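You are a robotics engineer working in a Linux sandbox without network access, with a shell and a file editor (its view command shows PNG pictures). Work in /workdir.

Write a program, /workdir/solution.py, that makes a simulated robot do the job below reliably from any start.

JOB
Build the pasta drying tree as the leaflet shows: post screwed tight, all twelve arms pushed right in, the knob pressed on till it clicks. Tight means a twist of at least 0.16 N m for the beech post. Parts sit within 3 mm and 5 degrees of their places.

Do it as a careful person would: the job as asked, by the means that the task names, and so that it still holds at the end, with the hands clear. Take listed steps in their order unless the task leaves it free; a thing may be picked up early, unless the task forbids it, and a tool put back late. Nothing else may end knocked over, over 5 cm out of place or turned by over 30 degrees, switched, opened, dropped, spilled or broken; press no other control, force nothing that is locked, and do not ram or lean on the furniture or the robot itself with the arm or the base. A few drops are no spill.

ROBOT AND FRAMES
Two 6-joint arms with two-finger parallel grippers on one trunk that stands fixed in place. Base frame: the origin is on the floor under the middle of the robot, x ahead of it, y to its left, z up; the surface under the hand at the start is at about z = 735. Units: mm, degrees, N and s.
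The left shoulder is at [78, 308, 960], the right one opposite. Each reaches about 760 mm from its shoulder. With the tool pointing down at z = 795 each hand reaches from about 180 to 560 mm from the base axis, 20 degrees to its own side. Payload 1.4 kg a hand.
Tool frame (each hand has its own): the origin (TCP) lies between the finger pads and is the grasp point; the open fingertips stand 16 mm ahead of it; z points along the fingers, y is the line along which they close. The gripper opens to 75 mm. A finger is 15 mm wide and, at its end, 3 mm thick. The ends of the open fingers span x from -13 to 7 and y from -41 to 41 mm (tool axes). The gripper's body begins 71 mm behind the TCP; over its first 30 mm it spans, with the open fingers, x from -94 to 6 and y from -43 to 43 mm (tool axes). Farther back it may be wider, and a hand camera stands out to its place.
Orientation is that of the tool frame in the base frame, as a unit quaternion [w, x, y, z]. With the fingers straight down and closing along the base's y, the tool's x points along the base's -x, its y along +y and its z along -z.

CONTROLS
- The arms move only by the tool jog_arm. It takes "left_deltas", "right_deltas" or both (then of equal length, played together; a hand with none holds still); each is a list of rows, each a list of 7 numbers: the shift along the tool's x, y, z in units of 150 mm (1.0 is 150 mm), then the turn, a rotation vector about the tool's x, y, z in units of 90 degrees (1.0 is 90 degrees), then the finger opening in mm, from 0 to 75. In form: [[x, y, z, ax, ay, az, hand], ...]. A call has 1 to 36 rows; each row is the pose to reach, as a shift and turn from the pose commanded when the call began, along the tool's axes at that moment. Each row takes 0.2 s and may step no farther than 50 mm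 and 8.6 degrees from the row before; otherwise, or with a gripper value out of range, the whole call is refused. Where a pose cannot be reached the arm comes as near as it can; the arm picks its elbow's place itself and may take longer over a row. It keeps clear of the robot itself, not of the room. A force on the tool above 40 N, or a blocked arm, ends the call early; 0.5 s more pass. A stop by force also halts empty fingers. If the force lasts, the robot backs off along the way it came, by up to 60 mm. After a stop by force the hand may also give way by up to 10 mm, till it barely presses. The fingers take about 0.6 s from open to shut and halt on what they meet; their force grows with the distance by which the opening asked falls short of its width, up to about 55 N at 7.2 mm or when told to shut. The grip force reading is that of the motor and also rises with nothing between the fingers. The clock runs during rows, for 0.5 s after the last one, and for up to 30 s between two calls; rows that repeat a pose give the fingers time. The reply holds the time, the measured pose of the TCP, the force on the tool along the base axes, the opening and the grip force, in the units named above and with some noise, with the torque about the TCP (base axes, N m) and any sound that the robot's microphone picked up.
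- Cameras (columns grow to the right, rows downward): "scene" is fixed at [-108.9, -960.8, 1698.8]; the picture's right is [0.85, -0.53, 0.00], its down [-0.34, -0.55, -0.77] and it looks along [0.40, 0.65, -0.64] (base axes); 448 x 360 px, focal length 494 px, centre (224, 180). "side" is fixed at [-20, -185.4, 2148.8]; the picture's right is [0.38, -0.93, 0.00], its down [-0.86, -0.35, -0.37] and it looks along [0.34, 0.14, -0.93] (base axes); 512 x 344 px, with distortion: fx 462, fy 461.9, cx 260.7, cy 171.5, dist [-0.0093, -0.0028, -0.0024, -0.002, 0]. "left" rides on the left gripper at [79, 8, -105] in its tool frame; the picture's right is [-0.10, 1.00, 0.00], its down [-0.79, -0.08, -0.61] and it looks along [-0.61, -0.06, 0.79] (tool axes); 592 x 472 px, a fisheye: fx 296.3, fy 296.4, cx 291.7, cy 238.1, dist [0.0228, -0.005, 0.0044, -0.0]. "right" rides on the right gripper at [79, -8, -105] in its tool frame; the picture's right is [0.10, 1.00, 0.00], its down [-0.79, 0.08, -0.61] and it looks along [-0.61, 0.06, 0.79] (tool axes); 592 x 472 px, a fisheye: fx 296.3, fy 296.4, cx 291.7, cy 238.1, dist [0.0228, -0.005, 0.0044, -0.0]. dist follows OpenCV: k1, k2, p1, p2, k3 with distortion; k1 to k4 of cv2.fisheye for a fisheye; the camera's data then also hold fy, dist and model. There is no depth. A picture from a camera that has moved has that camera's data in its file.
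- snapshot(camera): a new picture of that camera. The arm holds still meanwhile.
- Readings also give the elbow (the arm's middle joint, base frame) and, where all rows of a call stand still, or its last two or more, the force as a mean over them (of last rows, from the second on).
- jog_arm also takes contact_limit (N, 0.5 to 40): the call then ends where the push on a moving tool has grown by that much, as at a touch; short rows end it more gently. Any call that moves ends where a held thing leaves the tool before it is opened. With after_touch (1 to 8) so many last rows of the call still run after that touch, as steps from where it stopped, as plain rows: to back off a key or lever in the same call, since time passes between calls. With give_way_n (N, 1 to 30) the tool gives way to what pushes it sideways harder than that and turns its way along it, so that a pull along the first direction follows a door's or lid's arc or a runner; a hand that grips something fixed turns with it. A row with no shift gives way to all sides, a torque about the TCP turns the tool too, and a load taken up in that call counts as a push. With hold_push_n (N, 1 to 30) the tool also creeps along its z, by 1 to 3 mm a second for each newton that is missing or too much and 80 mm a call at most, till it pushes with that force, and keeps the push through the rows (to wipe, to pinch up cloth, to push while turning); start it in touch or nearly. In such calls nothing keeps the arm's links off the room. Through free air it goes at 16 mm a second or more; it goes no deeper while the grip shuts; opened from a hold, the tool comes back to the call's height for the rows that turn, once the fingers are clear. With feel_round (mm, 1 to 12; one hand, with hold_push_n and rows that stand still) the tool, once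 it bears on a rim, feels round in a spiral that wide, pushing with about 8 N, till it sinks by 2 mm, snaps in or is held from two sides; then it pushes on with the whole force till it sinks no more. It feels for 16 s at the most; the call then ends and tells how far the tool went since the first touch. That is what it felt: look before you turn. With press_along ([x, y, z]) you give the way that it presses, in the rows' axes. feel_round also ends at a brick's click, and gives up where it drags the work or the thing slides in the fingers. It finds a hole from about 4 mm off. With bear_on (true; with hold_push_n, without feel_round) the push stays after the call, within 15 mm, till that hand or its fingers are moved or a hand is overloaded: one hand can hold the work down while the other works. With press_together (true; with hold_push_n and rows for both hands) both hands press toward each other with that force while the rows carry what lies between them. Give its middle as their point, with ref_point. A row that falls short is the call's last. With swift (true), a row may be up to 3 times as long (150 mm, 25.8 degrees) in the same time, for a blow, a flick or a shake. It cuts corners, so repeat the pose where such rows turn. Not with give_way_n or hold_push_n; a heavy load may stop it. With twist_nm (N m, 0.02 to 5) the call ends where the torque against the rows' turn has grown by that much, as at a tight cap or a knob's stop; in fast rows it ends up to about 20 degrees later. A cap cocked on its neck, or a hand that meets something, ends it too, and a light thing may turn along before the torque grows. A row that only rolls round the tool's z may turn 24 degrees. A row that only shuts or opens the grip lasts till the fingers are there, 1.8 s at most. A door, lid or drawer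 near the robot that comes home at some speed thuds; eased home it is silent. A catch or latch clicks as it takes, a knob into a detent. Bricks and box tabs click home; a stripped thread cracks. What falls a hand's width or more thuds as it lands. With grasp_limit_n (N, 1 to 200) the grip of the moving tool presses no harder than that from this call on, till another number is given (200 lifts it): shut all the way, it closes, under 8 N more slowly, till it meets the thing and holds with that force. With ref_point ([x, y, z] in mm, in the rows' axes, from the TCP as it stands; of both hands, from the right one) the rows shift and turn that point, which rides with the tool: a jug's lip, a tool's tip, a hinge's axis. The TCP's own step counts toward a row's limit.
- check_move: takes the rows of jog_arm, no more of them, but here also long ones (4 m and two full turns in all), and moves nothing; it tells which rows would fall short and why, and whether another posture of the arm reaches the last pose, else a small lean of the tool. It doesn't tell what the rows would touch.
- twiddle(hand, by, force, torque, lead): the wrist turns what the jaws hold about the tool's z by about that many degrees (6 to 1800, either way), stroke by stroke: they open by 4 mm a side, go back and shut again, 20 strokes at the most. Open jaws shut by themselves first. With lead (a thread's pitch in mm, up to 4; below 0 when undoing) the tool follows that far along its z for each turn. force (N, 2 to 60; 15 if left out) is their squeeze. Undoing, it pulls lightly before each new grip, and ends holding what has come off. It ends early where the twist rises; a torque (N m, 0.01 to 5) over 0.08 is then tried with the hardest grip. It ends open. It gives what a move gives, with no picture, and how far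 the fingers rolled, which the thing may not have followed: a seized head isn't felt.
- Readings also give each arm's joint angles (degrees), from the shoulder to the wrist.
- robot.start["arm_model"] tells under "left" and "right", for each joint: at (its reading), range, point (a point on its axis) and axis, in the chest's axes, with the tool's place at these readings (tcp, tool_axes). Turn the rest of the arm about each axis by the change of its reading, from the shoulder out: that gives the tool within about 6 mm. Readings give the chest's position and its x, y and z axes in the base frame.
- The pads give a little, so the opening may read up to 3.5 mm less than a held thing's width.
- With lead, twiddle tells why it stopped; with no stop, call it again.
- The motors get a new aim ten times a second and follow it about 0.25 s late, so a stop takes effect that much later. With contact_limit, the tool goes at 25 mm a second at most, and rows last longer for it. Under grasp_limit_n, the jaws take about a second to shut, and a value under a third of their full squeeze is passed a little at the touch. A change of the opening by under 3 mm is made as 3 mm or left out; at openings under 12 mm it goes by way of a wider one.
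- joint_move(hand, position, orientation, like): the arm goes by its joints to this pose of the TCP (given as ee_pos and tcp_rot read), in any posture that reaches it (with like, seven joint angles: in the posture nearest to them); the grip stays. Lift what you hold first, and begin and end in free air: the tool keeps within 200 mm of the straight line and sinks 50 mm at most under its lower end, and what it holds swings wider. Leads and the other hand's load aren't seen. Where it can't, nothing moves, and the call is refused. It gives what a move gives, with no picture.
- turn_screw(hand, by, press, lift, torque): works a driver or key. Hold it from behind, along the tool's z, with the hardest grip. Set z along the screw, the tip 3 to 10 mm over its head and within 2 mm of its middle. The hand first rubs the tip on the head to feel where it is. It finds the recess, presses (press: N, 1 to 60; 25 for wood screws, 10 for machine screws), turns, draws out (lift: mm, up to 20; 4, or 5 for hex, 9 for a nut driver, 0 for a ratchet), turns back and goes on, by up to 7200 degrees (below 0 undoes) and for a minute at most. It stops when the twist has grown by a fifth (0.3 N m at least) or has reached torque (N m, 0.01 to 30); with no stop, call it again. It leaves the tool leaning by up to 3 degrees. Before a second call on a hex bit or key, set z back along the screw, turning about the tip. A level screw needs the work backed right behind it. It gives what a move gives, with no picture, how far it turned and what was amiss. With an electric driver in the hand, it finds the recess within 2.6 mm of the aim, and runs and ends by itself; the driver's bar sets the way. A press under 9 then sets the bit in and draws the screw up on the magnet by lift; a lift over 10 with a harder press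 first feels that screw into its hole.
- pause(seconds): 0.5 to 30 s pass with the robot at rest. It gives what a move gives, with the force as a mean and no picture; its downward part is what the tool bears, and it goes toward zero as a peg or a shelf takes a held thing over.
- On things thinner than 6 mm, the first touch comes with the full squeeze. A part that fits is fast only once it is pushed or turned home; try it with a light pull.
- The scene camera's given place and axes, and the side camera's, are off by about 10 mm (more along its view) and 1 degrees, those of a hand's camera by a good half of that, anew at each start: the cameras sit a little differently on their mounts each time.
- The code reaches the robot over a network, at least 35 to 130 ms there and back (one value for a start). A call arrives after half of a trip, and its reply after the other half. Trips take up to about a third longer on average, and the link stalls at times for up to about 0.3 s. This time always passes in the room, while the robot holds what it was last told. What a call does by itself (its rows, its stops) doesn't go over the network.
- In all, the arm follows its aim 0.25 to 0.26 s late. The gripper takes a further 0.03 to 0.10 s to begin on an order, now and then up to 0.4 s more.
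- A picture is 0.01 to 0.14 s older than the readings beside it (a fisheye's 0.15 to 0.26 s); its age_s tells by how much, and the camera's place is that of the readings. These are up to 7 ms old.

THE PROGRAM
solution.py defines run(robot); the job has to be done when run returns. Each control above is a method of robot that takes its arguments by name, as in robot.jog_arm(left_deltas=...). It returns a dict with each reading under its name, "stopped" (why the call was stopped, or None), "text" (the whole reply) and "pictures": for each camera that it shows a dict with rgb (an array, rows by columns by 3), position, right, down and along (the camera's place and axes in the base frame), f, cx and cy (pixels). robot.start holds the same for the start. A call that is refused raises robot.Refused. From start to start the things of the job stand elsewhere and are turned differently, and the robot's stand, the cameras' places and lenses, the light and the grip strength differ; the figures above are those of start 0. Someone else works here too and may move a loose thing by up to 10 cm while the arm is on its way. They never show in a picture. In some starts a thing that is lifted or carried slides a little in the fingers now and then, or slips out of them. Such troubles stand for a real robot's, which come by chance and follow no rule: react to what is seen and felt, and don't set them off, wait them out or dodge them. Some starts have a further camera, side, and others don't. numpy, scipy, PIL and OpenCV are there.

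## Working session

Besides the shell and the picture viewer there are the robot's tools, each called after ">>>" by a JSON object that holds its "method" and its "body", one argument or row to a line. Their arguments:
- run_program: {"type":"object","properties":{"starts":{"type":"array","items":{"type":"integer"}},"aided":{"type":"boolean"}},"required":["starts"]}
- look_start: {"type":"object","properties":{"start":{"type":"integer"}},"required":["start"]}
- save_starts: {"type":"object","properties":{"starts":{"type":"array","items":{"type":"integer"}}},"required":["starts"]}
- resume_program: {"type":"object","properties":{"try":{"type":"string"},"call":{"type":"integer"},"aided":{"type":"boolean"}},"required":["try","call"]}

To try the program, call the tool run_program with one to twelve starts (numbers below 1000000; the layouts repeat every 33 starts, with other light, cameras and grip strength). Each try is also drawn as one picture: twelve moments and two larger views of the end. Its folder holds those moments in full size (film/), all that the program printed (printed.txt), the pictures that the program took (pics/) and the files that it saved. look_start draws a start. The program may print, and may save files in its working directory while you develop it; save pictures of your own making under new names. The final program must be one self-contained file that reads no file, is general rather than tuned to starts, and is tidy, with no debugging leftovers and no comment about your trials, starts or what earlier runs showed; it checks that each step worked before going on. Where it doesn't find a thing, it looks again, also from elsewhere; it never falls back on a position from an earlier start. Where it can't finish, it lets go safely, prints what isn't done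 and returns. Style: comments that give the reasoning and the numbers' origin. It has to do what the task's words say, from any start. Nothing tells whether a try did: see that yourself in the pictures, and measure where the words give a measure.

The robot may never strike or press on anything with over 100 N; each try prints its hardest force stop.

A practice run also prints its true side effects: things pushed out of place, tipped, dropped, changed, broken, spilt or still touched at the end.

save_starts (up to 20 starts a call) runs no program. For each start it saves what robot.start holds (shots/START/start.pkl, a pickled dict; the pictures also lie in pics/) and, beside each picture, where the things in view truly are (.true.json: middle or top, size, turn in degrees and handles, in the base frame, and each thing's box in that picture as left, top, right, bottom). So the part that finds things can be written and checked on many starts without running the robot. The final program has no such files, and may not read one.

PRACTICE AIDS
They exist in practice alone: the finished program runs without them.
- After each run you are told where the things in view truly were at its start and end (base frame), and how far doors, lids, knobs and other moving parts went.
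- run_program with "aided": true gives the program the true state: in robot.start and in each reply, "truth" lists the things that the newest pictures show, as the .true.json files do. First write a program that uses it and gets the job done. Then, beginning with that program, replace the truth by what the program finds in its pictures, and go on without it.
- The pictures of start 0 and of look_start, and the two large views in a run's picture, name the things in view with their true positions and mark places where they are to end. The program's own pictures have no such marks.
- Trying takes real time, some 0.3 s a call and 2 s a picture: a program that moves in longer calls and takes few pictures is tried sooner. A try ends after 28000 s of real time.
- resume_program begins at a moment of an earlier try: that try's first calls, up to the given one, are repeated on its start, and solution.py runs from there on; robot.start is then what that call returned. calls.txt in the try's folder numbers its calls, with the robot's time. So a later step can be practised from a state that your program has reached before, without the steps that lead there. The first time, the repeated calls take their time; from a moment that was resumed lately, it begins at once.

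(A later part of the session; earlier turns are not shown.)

View /workdir/v/m.png

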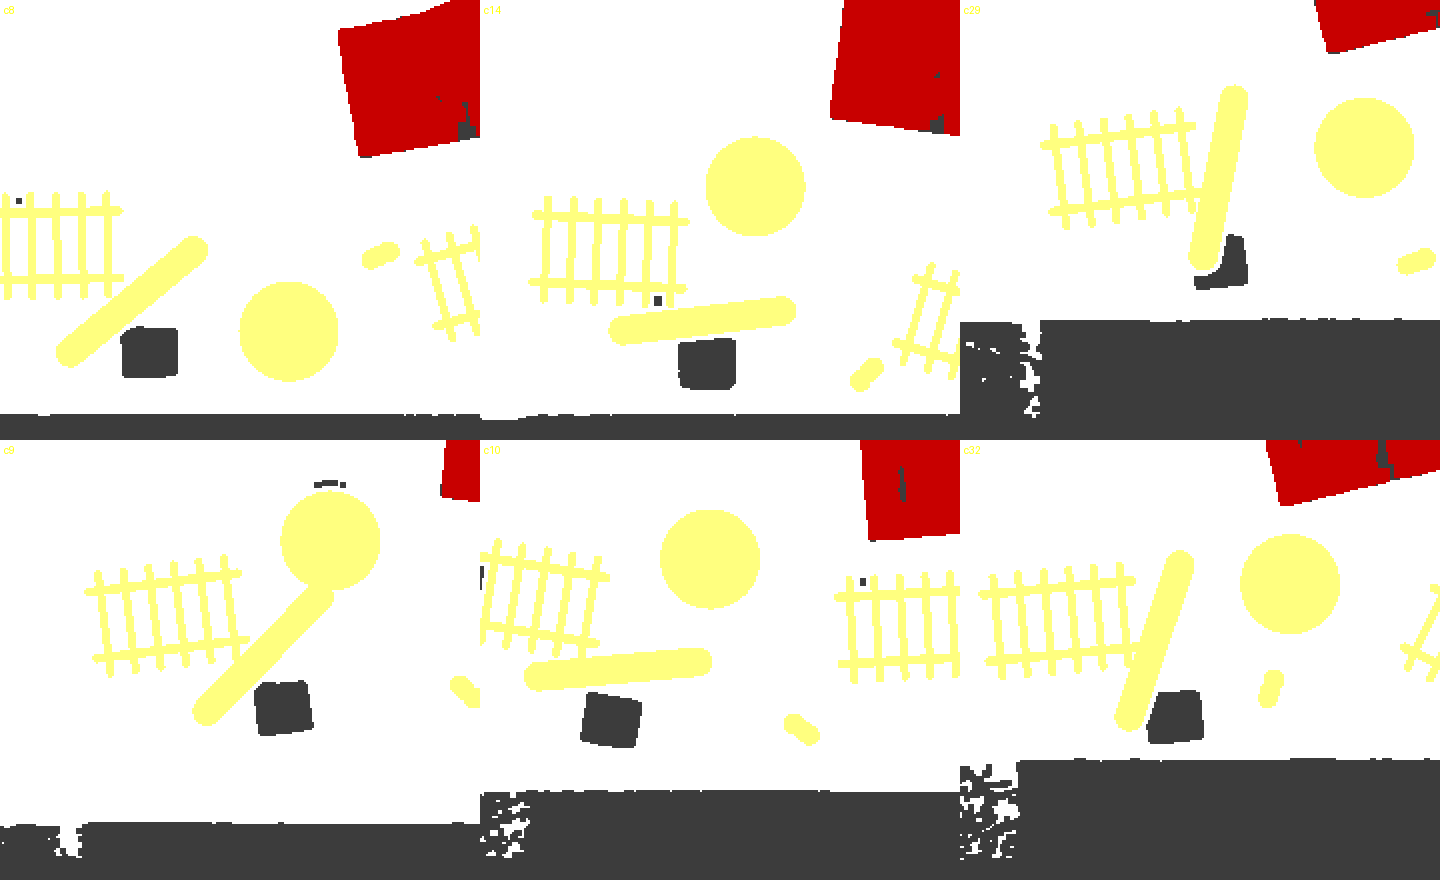

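```bash
cd /workdir && cat > h2.py <<'E'
def dry(job):
    print(place(job.post.pose), job.post.pose[:3,2], job.spot)
    for arm in job.arms:
      for flip in (0,180):
        for lean in (18,5,-10):
          out=''
          for h in range(50, 230, 30):
            g = job.side_grasp(h, lean, flip)
            tools = job.post.pose @ frame(spin(2, np.arange(0, 360, 10))) @ g
            q = arm.rough_reading_for(tools); qb = arm.rough_reading_for(backed(tools,60))
            out+=f' {h}: {job.stroke_range(arm, g, job.spot + FOOT_H * Z)[0]:3} {job.ease(arm, tools, [job.post], 60, (0, HOVER)).max():4.0f} {np.minimum(leeway(q),leeway(qb)).max():4.0f}|'
          print(arm.name[0],flip,lean,out)
E
./hh.sh h2.py 8 29 14| cut -c1-200
```

```text
[402.4  217.97 756.53] [-0.64  0.77 -0.  ] [390.  90. 735.]
l 0 18  50:  30 -inf    8| 80: 100 -inf   13| 110: 100 -inf   15| 140: 100 -inf   20| 170: 100 -inf   25| 200: 110   35   31|
l 0 5  50:   0 -inf    4| 80:   0 -inf    7| 110:  10 -inf   11| 140:  20 -inf   15| 170: 100   13   18| 200: 100   40   24|
l 0 -10  50:   0 -inf   -0| 80:   0 -inf    3| 110:   0 -inf    6| 140:   0 -inf   10| 170:   0    5   12| 200:   0   28   15|
l 180 18  50:   0   43   48| 80:   0   43   46| 110:   0   28   45| 140:   0 -inf   44| 170:   0   18   42| 200:   0   41   39|
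l 180 5  50:   0   43   51| 80:   0   43   47| 110:   0   21   48| 140:   0 -inf   43| 170:   0   18   39| 200:   0   42   38|
l 180 -10  50:   0   40   52| 80:   0   39   50| 110:   0   21   46| 140:   0 -inf   45| 170:   0 -inf   41| 200:   0   38   43|
r 0 18  50:  80 -inf   31| 80: 110 -inf   17| 110: 110 -inf -110| 140: 110 -inf -110| 170: 110 -inf -110| 200: 110 -inf -110|
r 0 5  50:   0 -inf   42| 80:  40 -inf   39| 110: 110 -inf   31| 140: 110 -inf   17| 170: 110 -inf -110| 200: 110 -inf -110|
r 0 -10  50:   0 -inf   45| 80:   0 -inf   44| 110:   0 -inf   43| 140:   0 -inf   39| 170:   0 -inf   31| 200:   0 -inf   15|
r 180 18  50:   0 -inf   19| 80:   0 -inf   23| 110:   0 -inf   22| 140:   0 -inf   21| 170:   0 -inf   20| 200:   0 -inf   11|
r 180 5  50:   0 -inf   21| 80:   0 -inf   20| 110:   0 -inf   18| 140:   0 -inf   22| 170:   0 -inf   24| 200:   0 -inf   24|
r 180 -10  50:   0 -inf   22| 80:   0 -inf   23| 110:   0 -inf   23| 140:   0 -inf   22| 170:   0 -inf   20| 200:   0 -inf   22|
8 robot s 0 pics 0 cpu 0.3
[312.04  55.42 755.41] [-0.12  0.99 -0.  ] [390.  30. 735.]
l 0 18  50: 100 -inf   11| 80: 100 -inf   15| 110: 100 -inf   18| 140: 100 -inf   23| 170: 110 -inf   28| 200: 110 -inf   35|
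l 0 5  50:   0 -inf    5| 80:  10 -inf    9| 110:  10 -inf   14| 140:  40 -inf   18| 170: 110 -inf   22| 200: 110 -inf   27|
l 0 -10  50:   0 -inf    2| 80:   0 -inf    5| 110:   0 -inf    9| 140:   0    2   12| 170:   0 -inf   13| 200:   0 -inf   18|
l 180 18  50:   0   44   49| 80:   0   18   48| 110:   0   18   47| 140:   0   17   44| 170:   0 -inf   42| 200:   0 -inf   36|
l 180 5  50:   0   44   50| 80:   0   18   50| 110:   0   18   46| 140:   0   17   41| 170:   0 -inf   41| 200:   0 -inf   41|
l 180 -10  50:   0   44   54| 80:   0 -inf   51| 110:   0 -inf   48| 140:   0 -inf   44| 170:   0 -inf   44| 200:   0 -inf   41|
r 0 18  50: 110 -inf   17| 80: 110 -inf -110| 110: 110 -inf -110| 140: 110 -inf -110| 170: 110 -inf -110| 200: 110 -inf -110|
r 0 5  50:   0   22   47| 80:  20 -inf   41| 110:  30 -inf   33| 140: 110 -inf   14| 170: 110 -inf   -3| 200: 110 -inf -110|
r 0 -10  50:   0   44   64| 80:   0 -inf   63| 110:   0 -inf   54| 140:   0 -inf   48| 170:   0 -inf   39| 200:   0 -inf   25|
r 180 18  50:   0 -inf  -25| 80:   0 -inf  -33| 110:   0 -inf  -40| 140:   0 -inf  -54| 170:   0 -inf -110| 200:   0 -inf -110|
r 180 5  50:   0 -inf  -11| 80:   0 -inf   -4| 110:   0 -inf   -1| 140:   0 -inf   -2| 170:   0 -inf   -2| 200:   0 -inf   -3|
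r 180 -10  50:   0 -inf    1| 80:   0 -inf    6| 110:   0 -inf    5| 140:   0 -inf    4| 170:   0 -inf    3| 200:   0 -inf    7|
14 robot s 0 pics 0 cpu 0.2
[394.02 143.83 769.31] [ 0.98 -0.19 -0.06] [390. -50. 735.]
l 0 18  50:   0 -inf -110| 80: 110 -inf -110| 110: 110 -inf -110| 140: 110 -inf -110| 170: 110 -inf -110| 200: 110 -inf -110|
l 0 5  50:   0   10   12| 80:   0 -inf   -4| 110:  40 -inf -110| 140: 110 -inf -110| 170: 110 -inf -110| 200: 110 -inf -110|
l 0 -10  50:   0   40   43| 80:   0   21   39| 110:   0   30   33| 140:   0   44   25| 170:   0 -inf -110| 200:   0 -inf -110|
l 180 18  50:   0 -inf  -23| 80:   0 -inf  -35| 110:   0 -inf -110| 140:   0 -inf -110| 170:   0 -inf -110| 200:   0 -inf -110|
l 180 5  50:   0 -inf  -19| 80:   0 -inf  -25| 110:   0 -inf  -26| 140:   0 -inf  -47| 170:   0 -inf -110| 200:   0 -inf -110|
l 180 -10  50:   0 -inf  -15| 80:   0 -inf  -22| 110:   0 -inf  -25| 140:   0 -inf  -34| 170:   0 -inf  -41| 200:   0 -inf  -46|
r 0 18  50:  10 -inf   28| 80: 100 -inf   20| 110: 110 -inf   14| 140: 110 -inf -110| 170: 110 -inf -110| 200: 110 -inf -110|
r 0 5  50:   0   24   47| 80:   0 -inf   38| 110:  20 -inf   35| 140:  30 -inf   27| 170: 110 -inf   -2| 200: 110 -inf -110|
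r 0 -10  50:   0   40   56| 80:   0   28   54| 110:   0   18   51| 140:   0 -inf   46| 170:   0 -inf   37| 200:   0 -inf   24|
r 180 18  50:   0 -inf   15| 80:   0 -inf   13| 110:   0 -inf   10| 140:   0 -inf   12| 170:   0 -inf   11| 200:   0 -inf    9|
r 180 5  50:   0 -inf   12| 80:   0 -inf   18| 110:   0 -inf   19| 140:   0 -inf   18| 170:   0 -inf   17| 200:   0 -inf   18|
r 180 -10  50:   0    1   19| 80:   0 -inf   18| 110:   0 -inf   16| 140:   0 -inf   16| 170:   0 -inf   21| 200:   0 -inf   21|
29 robot s 0 pics 0 cpu 0.2
```

```bash
cd /workdir && python3 - <<'E'
p='src/p5_post.py'; s=open(p).read()
a=s.index('    def knob_grasps'); b=s.index('    def stud_grasp')
s=s[:a]+'''    def park_knob(self):
        """Stands the knob up where the tree's arms will not overhang it.

        A lying knob is taken aslant one way and set down aslant the other way. Where its
        surroundings forbid that, it is first laid down in the open.
        """
        knob = self.knob
        for _ in range(4):
            x, y = combinations(np.arange(180, 540, 20), np.arange(-540, 550, 20))
            spots = np.vstack([np.c_[x, y, 0 * x + TABLE], np.r_[place(knob.pose)[:2], TABLE]])
            short = np.maximum.reduce([
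                260 - norm(spots - self.spot), 130 - to_segment(spots, place(self.foot.pose), self.spot),
                75 - self.free_table([knob])[cell_of(spots)], 0 * spots[:, 0]])
            stands = knob.pose[2, 2] > 0.9
            if stands and short[-1] < 25:
                return
            cost = short + norm(spots - place(knob.pose)) / 25
            turn, i = combinations(np.arange(0, 360, 30), np.argsort(cost)[:90:3])
            plan = self.plan(knob, knob_grasps(AROUND, (0, 15, 30) if stands else (-52, -47, -42, 42, 47, 52)),
                             frame(spin(2, turn), spots[i]), cost[i])
            if plan:
                self.move(knob, *plan)
            else:
                self.lay_down(knob, knob_grasps(AROUND, (-115, -90, -65, 65, 90, 115)), knob_grasps([0], [52]))
        raise Mishap("the knob would not stand")

'''+s[b:]
a=s.index('    # ---- making room')
s=s[:a]+'''    def move(self, thing, arm, grasp, target):
        """Picks a thing up and puts it down on the table again."""
        self.take({arm: (thing, grasp)})
        self.glide({arm: shifted(arm.tool(), 45 * Z)}, BRISK)
        self.look(arm, thing)
        self.travel({arm: arm.reading_for(shifted(target @ inv(thing.pose), 35 * Z))})
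        self.glide({arm: shifted(target @ inv(thing.pose), -0.5 * Z)}, 10, relative=True)
        self.let_go(arm, [4, 4, 1, 2, 2, 4], target)
        self.withdraw({arm: thing.width + SPARE})
        if (self.look(arm, *self.scene(thing))[1][0] or 0) < 0.6:
            raise Mishap(f"the {thing.name} did not stay as it was put down")

    def lay_down(self, thing, grasps, next_grasps):
        """Lays a round thing in the open, where one of the next grasps (from above: along x) is easy."""
        length, radius = thing.solids[-1].b[2], thing.width / 2
        x, y, turn = combinations(np.arange(260, 560, 30), np.arange(-330, 340, 30), np.arange(0, 360, 30))
        ways, middles = heading(turn), np.c_[x, y, 0 * x + TABLE + radius - 0.5]
        under = middles + np.linspace(-0.5, 0.5, 9)[:, None, None] * length * ways
        free = self.free_table([thing])[cell_of(under)].min(0) - radius
        targets = frame(spin(2, turn) @ along(X, x=-Z)[:3, :3], under[0])[free > 15]
        after = np.max([self.ease(arm, targets @ grasp, [thing], thing.width + SPARE, (0, HOVER))
                        for arm in self.arms for grasp in next_grasps], 0)
        cost = (np.maximum(0, 45 - free) + norm(middles - place(thing.pose)) / 30)[free > 15] - after
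        order = np.argsort(cost)[:300:3]
        roll = inv(along(thing.pose[:3, 2], place(thing.pose), -Z)) @ thing.pose
        plan = self.plan(thing, grasps, targets[order] @ roll, cost[order])
        if plan is None:
            raise Mishap(f"no way to move the {thing.name}")
        self.move(thing, *plan)

'''+s[a:]
s=s.replace('''    def take(self, picks, spare=22):
        """Grips things, {arm: (thing, grasp in its frame)}, after a last look at each from close by."""
''','''    def take(self, picks):
        """Grips things, {arm: (thing, grasp in its frame)}, after a last look at each from close by."""
        self.rest(*(arm for arm in self.arms if arm not in picks and not self.held(arm)))
''').replace('+ spare))','+ SPARE))').replace('thing.width + 22','thing.width + SPARE')
s=s.replace("self.travel({arm: SURVEY[0] for arm in arms})","self.travel({arm: SURVEY[0] for arm in arms if norm(arm.told - SURVEY[0]) > 1})")
s=s.replace('''    @staticmethod
    def side_grasp(height, lean, flip=0):
        return backed(frame(pointing(0, 90 - lean, flip), height * Z), 4)

''','')
a=s.index('    def plan_post'); b=s.index('    def mount_post')
s=s[:a]+'''    def plan_post(self):
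        """The arm and the grasp that can both pick the post up and start it on its thread, or None."""
        best = (40, None)
        for arm in self.arms:
            for height, lean in zip(*combinations(np.arange(65, 190, 15), (STROKE_LEAN, 5))):
                span = self.stroke_range(arm, post_grasps([0], [height], [lean])[0], self.spot + FOOT_H * Z)[0]
                grasps = post_grasps(np.arange(0, 360, 10), [height], [lean])
                tools = self.post.pose @ grasps
                score = (self.ease(arm, tools, [self.post], 2 * POST_R + SPARE, (0, HOVER)) - 12 * tools[:, 2, 2]
                         + min(span, 120) / 6 + lean / 4 - abs(height - 90) / 10)
                if span >= 50 and score.max() > best[0]:
                    best = score.max(), (arm, grasps[score.argmax()])
                    note = height, lean, span  #D
        dbg("post plan", best[0], best[1] and (best[1][0].name, note))  #D
        return best[1]

'''+s[b:]
s=s.replace('''        arm, grasp = self.plan_post()
        helper = self.other(arm)
        self.rest(helper)
''','''        plan = self.plan_post()
        if plan is None:
            self.lay_down(post, post_grasps(AROUND, np.arange(50, 200, 15), (-15, 0, 15), (0, 180)),
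                          post_grasps([0], [95], [STROKE_LEAN]))
            plan = self.plan_post()
        if plan is None:
            raise Mishap("the post is out of reach")
        arm, grasp = plan
        helper = self.other(arm)
''')
s=s.replace("self.side_grasp(STROKE_HEIGHT, 18)","post_grasps([0], [STROKE_HEIGHT], [STROKE_LEAN])[0]")
s=s.replace('''        path = pushing(arm, self.line(arm, shifted(arm.tool(), shift)), FOOT_DRAG * unit(shift))
        rows = self.rows(arm, np.vstack([arm.told, path]), 12)
''','''        path = self.line(arm, shifted(arm.tool(), shift))
        rows = self.rows(arm, np.vstack([path[0], pushing(arm, path, FOOT_DRAG * unit(shift)), path[-1]]), 12)
''')
s=s.replace('''            order = [i for i in np.argsort(-picking)[:150] if picking[i] > -np.inf]''','''            picking -= 0.4 * thing.weight * abs(grasps[:, 2, 3] - thing.solids[0].b[2] / 2)
            order = [i for i in np.argsort(-picking)[:150] if picking[i] > -np.inf]''')
open(p,'w').write(s)
p='src/p4_job.py'; s=open(p).read()
s=s.replace('''CLUTCH = 12.0
''','''STROKE_LEAN = 19.0                              # with more, the gripper's body would touch the post
CLUTCH = 12.0
SPARE = 18.0                                    # how much wider than a thing the fingers open
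AROUND = np.arange(0, 360, 15)


def knob_grasps(turns, pitches):
    """By the ball; at pitch 0 from straight above a standing knob."""
    turn, pitch = combinations(turns, pitches)
    return backed(frame(pointing(turn, pitch), BALL_Z * Z), 4)


def post_grasps(turns, heights, leans, flips=(0,)):
    """From the side, leaning towards its lower end."""
    turn, height, lean, flip = combinations(turns, heights, leans, flips)
    return backed(frame(pointing(turn, 90 - lean, flip), height[:, None] * Z), 4)
''')
open(p,'w').write(s)
E
sed -i 's/job.side_grasp(STROKE_HEIGHT, 18)/post_grasps([0],[STROKE_HEIGHT],[STROKE_LEAN])[0]/' h1.py; ./hh.sh h1.py 1 3 5 6 8 9 10 14 15 22 28 29 32 | grep -v 'post off' | sed 's/array//g' | cut -c1-160
```

```text
[1] spot [390.   0. 735.] 9.01 227.37 15.0
[1] plan knob 42.29 ('right', ([ 380., -260.,  735.]), ([-0.3 ,  0.5 , -0.81]), ([ 0.  ,  0.79, -0.62]))
[1] post plan 76.38 ('right', (95, 19.0, 100))
Traceback (most recent call last):
  File "/workdir/harness.py", line 31, in <module>
    try: g['dry'](job)
         ~~~~~~~~^^^^^
  File "/tmp/dev_sol4424.py", line 1594, in dry
    job.park_knob(); job.mount_post()
                     ~~~~~~~~~~~~~~^^
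  File "/tmp/dev_sol4424.py", line 1470, in mount_post
    self.take({arm: (post, grasp)})
    ~~~~~~~~~^^^^^^^^^^^^^^^^^^^^^^
  File "/workdir/harness.py", line 25, in take2
    self.squeeze=squeeze; take(self,picks,*a,**k); del self.squeeze
                          ~~~~^^^^^^^^^^^^^^^^^^^
  File "/tmp/dev_sol4424.py", line 1269, in take
    self.rest(*(arm for arm in self.arms if arm not in picks and not self.held(arm)))
    ~~~~~~~~~^^^^^^^^^^^^^^^^^^^^^^^^^^^^^^^^^^^^^^^^^^^^^^^^^^^^^^^^^^^^^^^^^^^^^^^^
  File "/tmp/dev_sol4424.py", line 1265, in rest
    self.travel({arm: SURVEY[0] for arm in arms if norm(arm.told - SURVEY[0]) > 1})
    ~~~~~~~~~~~^^^^^^^^^^^^^^^^^^^^^^^^^^^^^^^^^^^^^^^^^^^^^^^^^^^^^^^^^^^^^^^^^^^^
  File "/tmp/dev_sol4424.py", line 1089, in travel
    if self.play({arm: rows + rows[-1:] for arm, rows in moves.items()}):
       ~~~~~~~~~^^^^^^^^^^^^^^^^^^^^^^^^^^^^^^^^^^^^^^^^^^^^^^^^^^^^^^^^
  File "/workdir/harness.py", line 14, in play
    n=max(map(len,moves.values())); self.t+=.2*n+.7
ValueError: max() iterable argument is empty
1 robot s 17 pics 3 cpu 0.5
[5] spot [400.  60. 735.] 15.76 217.42 15.59
[5] plan knob 75.34 ('right', ([ 500., -180.,  735.]), ([ 0.25,  0.08, -0.96]), ([ 0.07,  0.25, -0.97]))
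[5] post plan 70.51 ('right', (95, 19.0, 110))
Traceback (most recent call last):
  File "/workdir/harness.py", line 31, in <module>
    try: g['dry'](job)
         ~~~~~~~~^^^^^
  File "/tmp/dev_sol4424.py", line 1594, in dry
    job.park_knob(); job.mount_post()
                     ~~~~~~~~~~~~~~^^
  File "/tmp/dev_sol4424.py", line 1470, in mount_post
    self.take({arm: (post, grasp)})
    ~~~~~~~~~^^^^^^^^^^^^^^^^^^^^^^
  File "/workdir/harness.py", line 25, in take2
    self.squeeze=squeeze; take(self,picks,*a,**k); del self.squeeze
                          ~~~~^^^^^^^^^^^^^^^^^^^
  File "/tmp/dev_sol4424.py", line 1269, in take
    self.rest(*(arm for arm in self.arms if arm not in picks and not self.held(arm)))
    ~~~~~~~~~^^^^^^^^^^^^^^^^^^^^^^^^^^^^^^^^^^^^^^^^^^^^^^^^^^^^^^^^^^^^^^^^^^^^^^^^
  File "/tmp/dev_sol4424.py", line 1265, in rest
    self.travel({arm: SURVEY[0] for arm in arms if norm(arm.told - SURVEY[0]) > 1})
    ~~~~~~~~~~~^^^^^^^^^^^^^^^^^^^^^^^^^^^^^^^^^^^^^^^^^^^^^^^^^^^^^^^^^^^^^^^^^^^^
  File "/tmp/dev_sol4424.py", line 1089, in travel
    if self.play({arm: rows + rows[-1:] for arm, rows in moves.items()}):
       ~~~~~~~~~^^^^^^^^^^^^^^^^^^^^^^^^^^^^^^^^^^^^^^^^^^^^^^^^^^^^^^^^
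  File "/workdir/harness.py", line 14, in play
    n=max(map(len,moves.values())); self.t+=.2*n+.7
ValueError: max() iterable argument is empty
5 robot s 16 pics 3 cpu 0.7
[8] spot [390.  90. 735.] 25.74 221.35 51.0
[8] plan knob 61.1 ('right', ([ 240., -360.,  735.]), ([-0.25,  0.59, -0.76]), ([-0.  , -0.73, -0.68]))
[8] post plan 59.73 ('left', (185, 19.0, 110))
Traceback (most recent call last):
  File "/workdir/harness.py", line 31, in <module>
    try: g['dry'](job)
         ~~~~~~~~^^^^^
  File "/tmp/dev_sol4424.py", line 1594, in dry
    job.park_knob(); job.mount_post()
                     ~~~~~~~~~~~~~~^^
  File "/tmp/dev_sol4424.py", line 1475, in mount_post
    self.slide_foot(helper, self.spot)
    ~~~~~~~~~~~~~~~^^^^^^^^^^^^^^^^^^^
  File "/tmp/dev_sol4424.py", line 1412, in slide_foot
    self.take({arm: (foot, grasp)})
    ~~~~~~~~~^^^^^^^^^^^^^^^^^^^^^^
  File "/workdir/harness.py", line 25, in take2
    self.squeeze=squeeze; take(self,picks,*a,**k); del self.squeeze
                          ~~~~^^^^^^^^^^^^^^^^^^^
  File "/tmp/dev_sol4424.py", line 1269, in take
    self.rest(*(arm for arm in self.arms if arm not in picks and not self.held(arm)))
    ~~~~~~~~~^^^^^^^^^^^^^^^^^^^^^^^^^^^^^^^^^^^^^^^^^^^^^^^^^^^^^^^^^^^^^^^^^^^^^^^^
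  File "/tmp/dev_sol4424.py", line 1265, in rest
    self.travel({arm: SURVEY[0] for arm in arms if norm(arm.told - SURVEY[0]) > 1})
    ~~~~~~~~~~~^^^^^^^^^^^^^^^^^^^^^^^^^^^^^^^^^^^^^^^^^^^^^^^^^^^^^^^^^^^^^^^^^^^^
  File "/tmp/dev_sol4424.py", line 1089, in travel
    if self.play({arm: rows + rows[-1:] for arm, rows in moves.items()}):
       ~~~~~~~~~^^^^^^^^^^^^^^^^^^^^^^^^^^^^^^^^^^^^^^^^^^^^^^^^^^^^^^^^
  File "/workdir/harness.py", line 14, in play
    n=max(map(len,moves.values())); self.t+=.2*n+.7
ValueError: max() iterable argument is empty
8 robot s 31 pics 5 cpu 0.8
[10] spot [380. 130. 735.] 85.64 188.73 54.0
[10] plan knob 57.22 ('left', ([ 340., -140.,  735.]), ([-0.42, -0.59, -0.7 ]), ([-0.33, -0.58, -0.74]))
[10] post plan 66.71 ('left', (125, 19.0, 100))
Traceback (most recent call last):
  File "/workdir/harness.py", line 31, in <module>
    try: g['dry'](job)
         ~~~~~~~~^^^^^
  File "/tmp/dev_sol4424.py", line 1594, in dry
    job.park_knob(); job.mount_post()
                     ~~~~~~~~~~~~~~^^
  File "/tmp/dev_sol4424.py", line 1470, in mount_post
    self.take({arm: (post, grasp)})
    ~~~~~~~~~^^^^^^^^^^^^^^^^^^^^^^
  File "/workdir/harness.py", line 25, in take2
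    self.squeeze=squeeze; take(self,picks,*a,**k); del self.squeeze
                          ~~~~^^^^^^^^^^^^^^^^^^^
  File "/tmp/dev_sol4424.py", line 1269, in take
    self.rest(*(arm for arm in self.arms if arm not in picks and not self.held(arm)))
    ~~~~~~~~~^^^^^^^^^^^^^^^^^^^^^^^^^^^^^^^^^^^^^^^^^^^^^^^^^^^^^^^^^^^^^^^^^^^^^^^^
  File "/tmp/dev_sol4424.py", line 1265, in rest
    self.travel({arm: SURVEY[0] for arm in arms if norm(arm.told - SURVEY[0]) > 1})
    ~~~~~~~~~~~^^^^^^^^^^^^^^^^^^^^^^^^^^^^^^^^^^^^^^^^^^^^^^^^^^^^^^^^^^^^^^^^^^^^
  File "/tmp/dev_sol4424.py", line 1089, in travel
    if self.play({arm: rows + rows[-1:] for arm, rows in moves.items()}):
       ~~~~~~~~~^^^^^^^^^^^^^^^^^^^^^^^^^^^^^^^^^^^^^^^^^^^^^^^^^^^^^^^^
  File "/workdir/harness.py", line 14, in play
    n=max(map(len,moves.values())); self.t+=.2*n+.7
ValueError: max() iterable argument is empty
10 robot s 18 pics 3 cpu 0.5
[15] spot [390.   0. 735.] 8.96 221.01 15.0
[15] plan knob -inf None
[15] plan knob 73.79 ('right', ([ 447.25, -132.56,  750.5 ]), ([ 0.36,  0.29, -0.89]), ([-0.21,  0.37, -0.91]))
[15] plan knob 49.44 ('right', ([ 380., -500.,  735.]), ([ 0.34, -0.59, -0.73]), ([ 0.37, -0.63, -0.68]))
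Traceback (most recent call last):
  File "/workdir/harness.py", line 31, in <module>
    try: g['dry'](job)
         ~~~~~~~~^^^^^
  File "/tmp/dev_sol4424.py", line 1594, in dry
    job.park_knob(); job.mount_post()
    ~~~~~~~~~~~~~^^
  File "/tmp/dev_sol4424.py", line 1392, in park_knob
    self.move(knob, *plan)
    ~~~~~~~~~^^^^^^^^^^^^^
  File "/tmp/dev_sol4424.py", line 1327, in move
    self.take({arm: (thing, grasp)})
    ~~~~~~~~~^^^^^^^^^^^^^^^^^^^^^^^
  File "/workdir/harness.py", line 25, in take2
    self.squeeze=squeeze; take(self,picks,*a,**k); del self.squeeze
                          ~~~~^^^^^^^^^^^^^^^^^^^
  File "/tmp/dev_sol4424.py", line 1269, in take
    self.rest(*(arm for arm in self.arms if arm not in picks and not self.held(arm)))
    ~~~~~~~~~^^^^^^^^^^^^^^^^^^^^^^^^^^^^^^^^^^^^^^^^^^^^^^^^^^^^^^^^^^^^^^^^^^^^^^^^
  File "/tmp/dev_sol4424.py", line 1265, in rest
    self.travel({arm: SURVEY[0] for arm in arms if norm(arm.told - SURVEY[0]) > 1})
    ~~~~~~~~~~~^^^^^^^^^^^^^^^^^^^^^^^^^^^^^^^^^^^^^^^^^^^^^^^^^^^^^^^^^^^^^^^^^^^^
  File "/tmp/dev_sol4424.py", line 1089, in travel
    if self.play({arm: rows + rows[-1:] for arm, rows in moves.items()}):
       ~~~~~~~~~^^^^^^^^^^^^^^^^^^^^^^^^^^^^^^^^^^^^^^^^^^^^^^^^^^^^^^^^
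  File "/workdir/harness.py", line 14, in play
    n=max(map(len,moves.values())); self.t+=.2*n+.7
ValueError: max() iterable argument is empty
15 robot s 15 pics 3 cpu 0.5
[28] spot [390. -70. 735.] 50.38 187.31 16.75
[28] plan knob 60.17 ('left', ([520., 180., 735.]), ([ 0.66,  0.03, -0.75]), ([ 0.37,  0.63, -0.68]))
[28] post plan 70.78 ('left', (110, 5.0, 120))
Traceback (most recent call last):
  File "/workdir/harness.py", line 31, in <module>
    try: g['dry'](job)
         ~~~~~~~~^^^^^
  File "/tmp/dev_sol4424.py", line 1594, in dry
    job.park_knob(); job.mount_post()
                     ~~~~~~~~~~~~~~^^
  File "/tmp/dev_sol4424.py", line 1470, in mount_post
    self.take({arm: (post, grasp)})
    ~~~~~~~~~^^^^^^^^^^^^^^^^^^^^^^
  File "/workdir/harness.py", line 25, in take2
    self.squeeze=squeeze; take(self,picks,*a,**k); del self.squeeze
                          ~~~~^^^^^^^^^^^^^^^^^^^
  File "/tmp/dev_sol4424.py", line 1269, in take
    self.rest(*(arm for arm in self.arms if arm not in picks and not self.held(arm)))
    ~~~~~~~~~^^^^^^^^^^^^^^^^^^^^^^^^^^^^^^^^^^^^^^^^^^^^^^^^^^^^^^^^^^^^^^^^^^^^^^^^
  File "/tmp/dev_sol4424.py", line 1265, in rest
    self.travel({arm: SURVEY[0] for arm in arms if norm(arm.told - SURVEY[0]) > 1})
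    ~~~~~~~~~~~^^^^^^^^^^^^^^^^^^^^^^^^^^^^^^^^^^^^^^^^^^^^^^^^^^^^^^^^^^^^^^^^^^^^
  File "/tmp/dev_sol4424.py", line 1089, in travel
    if self.play({arm: rows + rows[-1:] for arm, rows in moves.items()}):
       ~~~~~~~~~^^^^^^^^^^^^^^^^^^^^^^^^^^^^^^^^^^^^^^^^^^^^^^^^^^^^^^^^
  File "/workdir/harness.py", line 14, in play
    n=max(map(len,moves.values())); self.t+=.2*n+.7
ValueError: max() iterable argument is empty
28 robot s 18 pics 3 cpu 0.6
[32] spot [390.  50. 735.] 21.77 213.29 18.0
[32] plan knob -inf None
[32] plan knob 76.99 ('left', ([372.75,  72.56, 750.5 ]), ([ 0.43, -0.13, -0.89]), ([ 0.21, -0.37, -0.91]))
[32] plan knob 59.36 ('right', ([ 380., -440.,  735.]), ([-0.37,  0.64, -0.67]), ([ 0.33,  0.58, -0.74]))
[32] post plan 40 None
[32] plan post 109.77 ('left', ([377.5 , -48.25, 756.5 ]), ([-0.  ,  0.09, -1.  ]), ([-0.07,  0.04, -1.  ]))
[32] post plan 68.54 ('left', (110, 19.0, 110))
Traceback (most recent call last):
  File "/workdir/harness.py", line 31, in <module>
    try: g['dry'](job)
         ~~~~~~~~^^^^^
  File "/tmp/dev_sol4424.py", line 1594, in dry
    job.park_knob(); job.mount_post()
                     ~~~~~~~~~~~~~~^^
  File "/tmp/dev_sol4424.py", line 1470, in mount_post
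    self.take({arm: (post, grasp)})
    ~~~~~~~~~^^^^^^^^^^^^^^^^^^^^^^
  File "/workdir/harness.py", line 25, in take2
    self.squeeze=squeeze; take(self,picks,*a,**k); del self.squeeze
                          ~~~~^^^^^^^^^^^^^^^^^^^
  File "/tmp/dev_sol4424.py", line 1269, in take
    self.rest(*(arm for arm in self.arms if arm not in picks and not self.held(arm)))
    ~~~~~~~~~^^^^^^^^^^^^^^^^^^^^^^^^^^^^^^^^^^^^^^^^^^^^^^^^^^^^^^^^^^^^^^^^^^^^^^^^
  File "/tmp/dev_sol4424.py", line 1265, in rest
    self.travel({arm: SURVEY[0] for arm in arms if norm(arm.told - SURVEY[0]) > 1})
    ~~~~~~~~~~~^^^^^^^^^^^^^^^^^^^^^^^^^^^^^^^^^^^^^^^^^^^^^^^^^^^^^^^^^^^^^^^^^^^^
  File "/tmp/dev_sol4424.py", line 1089, in travel
    if self.play({arm: rows + rows[-1:] for arm, rows in moves.items()}):
       ~~~~~~~~~^^^^^^^^^^^^^^^^^^^^^^^^^^^^^^^^^^^^^^^^^^^^^^^^^^^^^^^^
  File "/workdir/harness.py", line 14, in play
    n=max(map(len,moves.values())); self.t+=.2*n+.7
ValueError: max() iterable argument is empty
32 robot s 49 pics 9 cpu 1.1
[3] spot [400.  10. 735.] 4.88 219.89 54.59
[3] plan knob -inf None
[3] plan knob 78.49 ('right', ([247.44, -52.75, 750.5 ]), ([ 0.25,  0.39, -0.89]), ([ 0.37, -0.21, -0.91]))
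[3] plan knob 51.57 ('right', ([ 500., -240.,  735.]), ([-0.53,  0.31, -0.79]), ([ 0.68, -0.39, -0.62]))
Traceback (most recent call last):
  File "/workdir/harness.py", line 31, in <module>
    try: g['dry'](job)
         ~~~~~~~~^^^^^
  File "/tmp/dev_sol4425.py", line 1594, in dry
    job.park_knob(); job.mount_post()
    ~~~~~~~~~~~~~^^
  File "/tmp/dev_sol4425.py", line 1392, in park_knob
    self.move(knob, *plan)
    ~~~~~~~~~^^^^^^^^^^^^^
  File "/tmp/dev_sol4425.py", line 1327, in move
    self.take({arm: (thing, grasp)})
    ~~~~~~~~~^^^^^^^^^^^^^^^^^^^^^^^
  File "/workdir/harness.py", line 25, in take2
    self.squeeze=squeeze; take(self,picks,*a,**k); del self.squeeze
                          ~~~~^^^^^^^^^^^^^^^^^^^
  File "/tmp/dev_sol4425.py", line 1269, in take
    self.rest(*(arm for arm in self.arms if arm not in picks and not self.held(arm)))
    ~~~~~~~~~^^^^^^^^^^^^^^^^^^^^^^^^^^^^^^^^^^^^^^^^^^^^^^^^^^^^^^^^^^^^^^^^^^^^^^^^
  File "/tmp/dev_sol4425.py", line 1265, in rest
    self.travel({arm: SURVEY[0] for arm in arms if norm(arm.told - SURVEY[0]) > 1})
    ~~~~~~~~~~~^^^^^^^^^^^^^^^^^^^^^^^^^^^^^^^^^^^^^^^^^^^^^^^^^^^^^^^^^^^^^^^^^^^^
  File "/tmp/dev_sol4425.py", line 1089, in travel
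    if self.play({arm: rows + rows[-1:] for arm, rows in moves.items()}):
       ~~~~~~~~~^^^^^^^^^^^^^^^^^^^^^^^^^^^^^^^^^^^^^^^^^^^^^^^^^^^^^^^^
  File "/workdir/harness.py", line 14, in play
    n=max(map(len,moves.values())); self.t+=.2*n+.7
ValueError: max() iterable argument is empty
3 robot s 16 pics 3 cpu 0.5
[6] spot [390.  40. 735.] 4.26 223.74 104.18
[6] plan knob 63.64 ('right', ([ 280., -200.,  735.]), ([ 0.66, -0.29, -0.7 ]), ([ 0.33, -0.58, -0.74]))
[6] post plan 75.54 ('left', (95, 19.0, 100))
[6] span 100 (100, 10)
6 robot s 42 pics 9 cpu 0.8
[9] spot [380. -50. 735.] 22.61 217.38 8.95
[9] plan knob 70.03 ('right', ([ 300., -300.,  735.]), ([ 0.47,  0.54, -0.7 ]), ([-0.  , -0.67, -0.74]))
[9] post plan 45.13 ('left', (140, 5.0, 100))
Traceback (most recent call last):
  File "/workdir/harness.py", line 31, in <module>
    try: g['dry'](job)
         ~~~~~~~~^^^^^
  File "/tmp/dev_sol4425.py", line 1594, in dry
    job.park_knob(); job.mount_post()
                     ~~~~~~~~~~~~~~^^
  File "/tmp/dev_sol4425.py", line 1475, in mount_post
    self.slide_foot(helper, self.spot)
    ~~~~~~~~~~~~~~~^^^^^^^^^^^^^^^^^^^
  File "/tmp/dev_sol4425.py", line 1412, in slide_foot
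    self.take({arm: (foot, grasp)})
    ~~~~~~~~~^^^^^^^^^^^^^^^^^^^^^^
  File "/workdir/harness.py", line 25, in take2
    self.squeeze=squeeze; take(self,picks,*a,**k); del self.squeeze
                          ~~~~^^^^^^^^^^^^^^^^^^^
  File "/tmp/dev_sol4425.py", line 1269, in take
    self.rest(*(arm for arm in self.arms if arm not in picks and not self.held(arm)))
    ~~~~~~~~~^^^^^^^^^^^^^^^^^^^^^^^^^^^^^^^^^^^^^^^^^^^^^^^^^^^^^^^^^^^^^^^^^^^^^^^^
  File "/tmp/dev_sol4425.py", line 1265, in rest
    self.travel({arm: SURVEY[0] for arm in arms if norm(arm.told - SURVEY[0]) > 1})
    ~~~~~~~~~~~^^^^^^^^^^^^^^^^^^^^^^^^^^^^^^^^^^^^^^^^^^^^^^^^^^^^^^^^^^^^^^^^^^^^
  File "/tmp/dev_sol4425.py", line 1089, in travel
    if self.play({arm: rows + rows[-1:] for arm, rows in moves.items()}):
       ~~~~~~~~~^^^^^^^^^^^^^^^^^^^^^^^^^^^^^^^^^^^^^^^^^^^^^^^^^^^^^^^^
  File "/workdir/harness.py", line 14, in play
    n=max(map(len,moves.values())); self.t+=.2*n+.7
ValueError: max() iterable argument is empty
9 robot s 29 pics 5 cpu 0.7
[14] spot [390.  30. 735.] 37.62 190.95 34.65
[14] plan knob 47.32 ('left', ([240., 480., 735.]), ([ 0.47, -0.47, -0.75]), ([ 0.  ,  0.73, -0.68]))
[14] post plan 40 None
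[14] plan post 121.5 ('right', ([241.75,  32.5 , 756.5 ]), ([-0.03,  0.25, -0.97]), ([ 0.22, -0.13, -0.97]))
[14] post plan 77.93 ('right', (95, 19.0, 110))
Traceback (most recent call last):
  File "/workdir/harness.py", line 31, in <module>
    try: g['dry'](job)
         ~~~~~~~~^^^^^
  File "/tmp/dev_sol4425.py", line 1594, in dry
    job.park_knob(); job.mount_post()
                     ~~~~~~~~~~~~~~^^
  File "/tmp/dev_sol4425.py", line 1470, in mount_post
    self.take({arm: (post, grasp)})
    ~~~~~~~~~^^^^^^^^^^^^^^^^^^^^^^
  File "/workdir/harness.py", line 25, in take2
    self.squeeze=squeeze; take(self,picks,*a,**k); del self.squeeze
                          ~~~~^^^^^^^^^^^^^^^^^^^
  File "/tmp/dev_sol4425.py", line 1269, in take
    self.rest(*(arm for arm in self.arms if arm not in picks and not self.held(arm)))
    ~~~~~~~~~^^^^^^^^^^^^^^^^^^^^^^^^^^^^^^^^^^^^^^^^^^^^^^^^^^^^^^^^^^^^^^^^^^^^^^^^
  File "/tmp/dev_sol4425.py", line 1265, in rest
    self.travel({arm: SURVEY[0] for arm in arms if norm(arm.told - SURVEY[0]) > 1})
    ~~~~~~~~~~~^^^^^^^^^^^^^^^^^^^^^^^^^^^^^^^^^^^^^^^^^^^^^^^^^^^^^^^^^^^^^^^^^^^^
  File "/tmp/dev_sol4425.py", line 1089, in travel
    if self.play({arm: rows + rows[-1:] for arm, rows in moves.items()}):
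       ~~~~~~~~~^^^^^^^^^^^^^^^^^^^^^^^^^^^^^^^^^^^^^^^^^^^^^^^^^^^^^^^^
  File "/workdir/harness.py", line 14, in play
    n=max(map(len,moves.values())); self.t+=.2*n+.7
ValueError: max() iterable argument is empty
14 robot s 36 pics 6 cpu 0.9
[22] spot [440. -90. 735.] 73.33 194.07 12.49
[22] plan knob -inf None
[22] plan knob 75.87 ('right', ([ 417.25, -222.56,  750.5 ]), ([ 0.02,  0.04, -1.  ]), ([ 0.,  0., -1.]))
[22] plan knob 62.34 ('left', ([360., 160., 735.]), ([ 0.34, -0.59, -0.73]), ([-0.  , -0.73, -0.68]))
[22] post plan 75.08 ('right', (95, 19.0, 100))
Traceback (most recent call last):
  File "/workdir/harness.py", line 31, in <module>
    try: g['dry'](job)
         ~~~~~~~~^^^^^
  File "/tmp/dev_sol4425.py", line 1594, in dry
    job.park_knob(); job.mount_post()
                     ~~~~~~~~~~~~~~^^
  File "/tmp/dev_sol4425.py", line 1475, in mount_post
    self.slide_foot(helper, self.spot)
    ~~~~~~~~~~~~~~~^^^^^^^^^^^^^^^^^^^
  File "/tmp/dev_sol4425.py", line 1412, in slide_foot
    self.take({arm: (foot, grasp)})
    ~~~~~~~~~^^^^^^^^^^^^^^^^^^^^^^
  File "/workdir/harness.py", line 25, in take2
    self.squeeze=squeeze; take(self,picks,*a,**k); del self.squeeze
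                          ~~~~^^^^^^^^^^^^^^^^^^^
  File "/tmp/dev_sol4425.py", line 1269, in take
    self.rest(*(arm for arm in self.arms if arm not in picks and not self.held(arm)))
    ~~~~~~~~~^^^^^^^^^^^^^^^^^^^^^^^^^^^^^^^^^^^^^^^^^^^^^^^^^^^^^^^^^^^^^^^^^^^^^^^^
  File "/tmp/dev_sol4425.py", line 1265, in rest
    self.travel({arm: SURVEY[0] for arm in arms if norm(arm.told - SURVEY[0]) > 1})
    ~~~~~~~~~~~^^^^^^^^^^^^^^^^^^^^^^^^^^^^^^^^^^^^^^^^^^^^^^^^^^^^^^^^^^^^^^^^^^^^
  File "/tmp/dev_sol4425.py", line 1089, in travel
    if self.play({arm: rows + rows[-1:] for arm, rows in moves.items()}):
       ~~~~~~~~~^^^^^^^^^^^^^^^^^^^^^^^^^^^^^^^^^^^^^^^^^^^^^^^^^^^^^^^^
  File "/workdir/harness.py", line 14, in play
    n=max(map(len,moves.values())); self.t+=.2*n+.7
ValueError: max() iterable argument is empty
22 robot s 46 pics 8 cpu 1.0
[29] spot [390. -50. 735.] 14.94 223.88 15.0
[29] plan knob -inf None
[29] plan knob 78.44 ('left', ([ 380. , -135.5,  750.5]), ([ 0.15, -0.43, -0.89]), ([ 0.  , -0.42, -0.91]))
[29] plan knob 45.18 ('right', ([ 360., -280.,  735.]), ([ 0.  ,  0.74, -0.67]), ([-0.  , -0.67, -0.74]))
[29] plan knob 65.6 ('right', ([ 360., -540.,  735.]), ([ 0.5 , -0.  , -0.87]), ([ 0.43,  0.25, -0.87]))
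Traceback (most recent call last):
  File "/workdir/harness.py", line 31, in <module>
    try: g['dry'](job)
         ~~~~~~~~^^^^^
  File "/tmp/dev_sol4425.py", line 1594, in dry
    job.park_knob(); job.mount_post()
    ~~~~~~~~~~~~~^^
  File "/tmp/dev_sol4425.py", line 1392, in park_knob
    self.move(knob, *plan)
    ~~~~~~~~~^^^^^^^^^^^^^
  File "/tmp/dev_sol4425.py", line 1327, in move
    self.take({arm: (thing, grasp)})
    ~~~~~~~~~^^^^^^^^^^^^^^^^^^^^^^^
  File "/workdir/harness.py", line 25, in take2
    self.squeeze=squeeze; take(self,picks,*a,**k); del self.squeeze
                          ~~~~^^^^^^^^^^^^^^^^^^^
  File "/tmp/dev_sol4425.py", line 1269, in take
    self.rest(*(arm for arm in self.arms if arm not in picks and not self.held(arm)))
    ~~~~~~~~~^^^^^^^^^^^^^^^^^^^^^^^^^^^^^^^^^^^^^^^^^^^^^^^^^^^^^^^^^^^^^^^^^^^^^^^^
  File "/tmp/dev_sol4425.py", line 1265, in rest
    self.travel({arm: SURVEY[0] for arm in arms if norm(arm.told - SURVEY[0]) > 1})
    ~~~~~~~~~~~^^^^^^^^^^^^^^^^^^^^^^^^^^^^^^^^^^^^^^^^^^^^^^^^^^^^^^^^^^^^^^^^^^^^
  File "/tmp/dev_sol4425.py", line 1089, in travel
    if self.play({arm: rows + rows[-1:] for arm, rows in moves.items()}):
       ~~~~~~~~~^^^^^^^^^^^^^^^^^^^^^^^^^^^^^^^^^^^^^^^^^^^^^^^^^^^^^^^^
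  File "/workdir/harness.py", line 14, in play
    n=max(map(len,moves.values())); self.t+=.2*n+.7
ValueError: max() iterable argument is empty
29 robot s 32 pics 6 cpu 0.7
```

```bash
cd /workdir && python3 - <<'E'
s=open('harness.py').read()
s=s.replace("        n=max(map(len,moves.values()))","        if not moves: return True\n        n=max(map(len,moves.values()))")
s=s.replace("if type(e).__name__=='Mishap' else traceback.print_exc()","if type(e).__name__=='Mishap' else (traceback.print_exc(-2),sys.exit())")
open('harness.py','w').write(s)
p='src/p5_post.py'; s=open(p).read()
s=s.replace("if stands and short[-1] < 25:","if stands and short[-1] < short.min() + 25:")
s=s.replace("turn, i = combinations(np.arange(0, 360, 30), np.argsort(cost)[:90:3])","good = [i for i in np.argsort(cost) if short[i] < short.min() + 15]\n            turn, i = combinations(np.arange(0, 360, 30), good[:120:4])")
open(p,'w').write(s)
E
./hh.sh h1.py 1 3 5 6 8 9 10 14 15 22 28 29 32 | grep -vE 'post off|spot' | sed 's/array//g' | cut -c1-60 | tr '\n' '|' | sed 's/cpu [0-9.]*|/\n/g' | sed -E 's/\[[0-9]+\] //g; s/, \(\[[^|]*//g'
```

```text
plan knob 42.29 ('right'|post plan 76.38 ('right', (95, 19.0, 100))|span 100 (100, 90)|1 robot s 64 pics 11 
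plan knob 75.34 ('right'|post plan 70.51 ('right', (95, 19.0, 110))|span 110 (110, 100)|5 robot s 56 pics 11 
plan knob 61.1 ('right'|post plan 59.73 ('left', (185, 19.0, 110))|span 110 (100, 20)|8 robot s 61 pics 11 
plan knob 57.22 ('left'|post plan 66.71 ('left', (125, 19.0, 100))|span 100 (100, 20)|10 robot s 63 pics 11 
plan knob -inf None|plan knob 73.79 ('right'|plan knob 53.64 ('left'|post plan 72.02 ('left', (65, 19.0, 110))|span 110 (110, 10)|15 robot s 75 pics 14 
plan knob 60.89 ('left'|post plan 70.78 ('left', (110, 5.0, 120))|span 120 (110, 10)|28 robot s 58 pics 11 
plan knob -inf None|plan knob 76.99 ('left'|plan knob 57.76 ('right'|post plan 40 None|plan post 109.77 ('left'|post plan 68.54 ('left', (110, 19.0, 110))|span 110 (100, 10)|32 robot s 88 pics 17 
plan knob -inf None|plan knob 78.49 ('right'|plan knob 51.57 ('right'|post plan 72.17 ('left', (80, 19.0, 100))|span 110 (100, 10)|3 robot s 69 pics 14 
plan knob 63.64 ('right'|post plan 75.54 ('left', (95, 19.0, 100))|span 100 (100, 10)|6 robot s 42 pics 9 
plan knob 70.03 ('right'|post plan 45.13 ('left', (140, 5.0, 100))|span 110 (110, 10)|9 robot s 65 pics 11 
plan knob 54.03 ('left'|post plan 40 None|plan post 121.5 ('right'|post plan 77.93 ('right', (95, 19.0, 110))|span 110 (110, 100)|14 robot s 75 pics 14 
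plan knob -inf None|plan knob 75.87 ('right'|plan knob 62.34 ('left'|post plan 75.08 ('right', (95, 19.0, 100))|span 100 (100, 80)|22 robot s 74 pics 14 
plan knob -inf None|plan knob 78.44 ('left'|plan knob 38.43 ('right'|post plan 40 None|plan post 101.1 ('left'|post plan 77.93 ('right', (95, 19.0, 110))|span 110 (110, 90)|29 robot s 97 pics 17 
```

```bash
cd /workdir && cat > e4.py <<'E'
def experiment(job):
    global CLUTCH
    CLUTCH = [10.0, 14.0, 20.0][int(job.arms[1].read[0] * 10) % 3]; dbg('CLUTCH', CLUTCH)
    job.finish()
E
python3 build.py exp=e4.py
```

```text
(no output)
```

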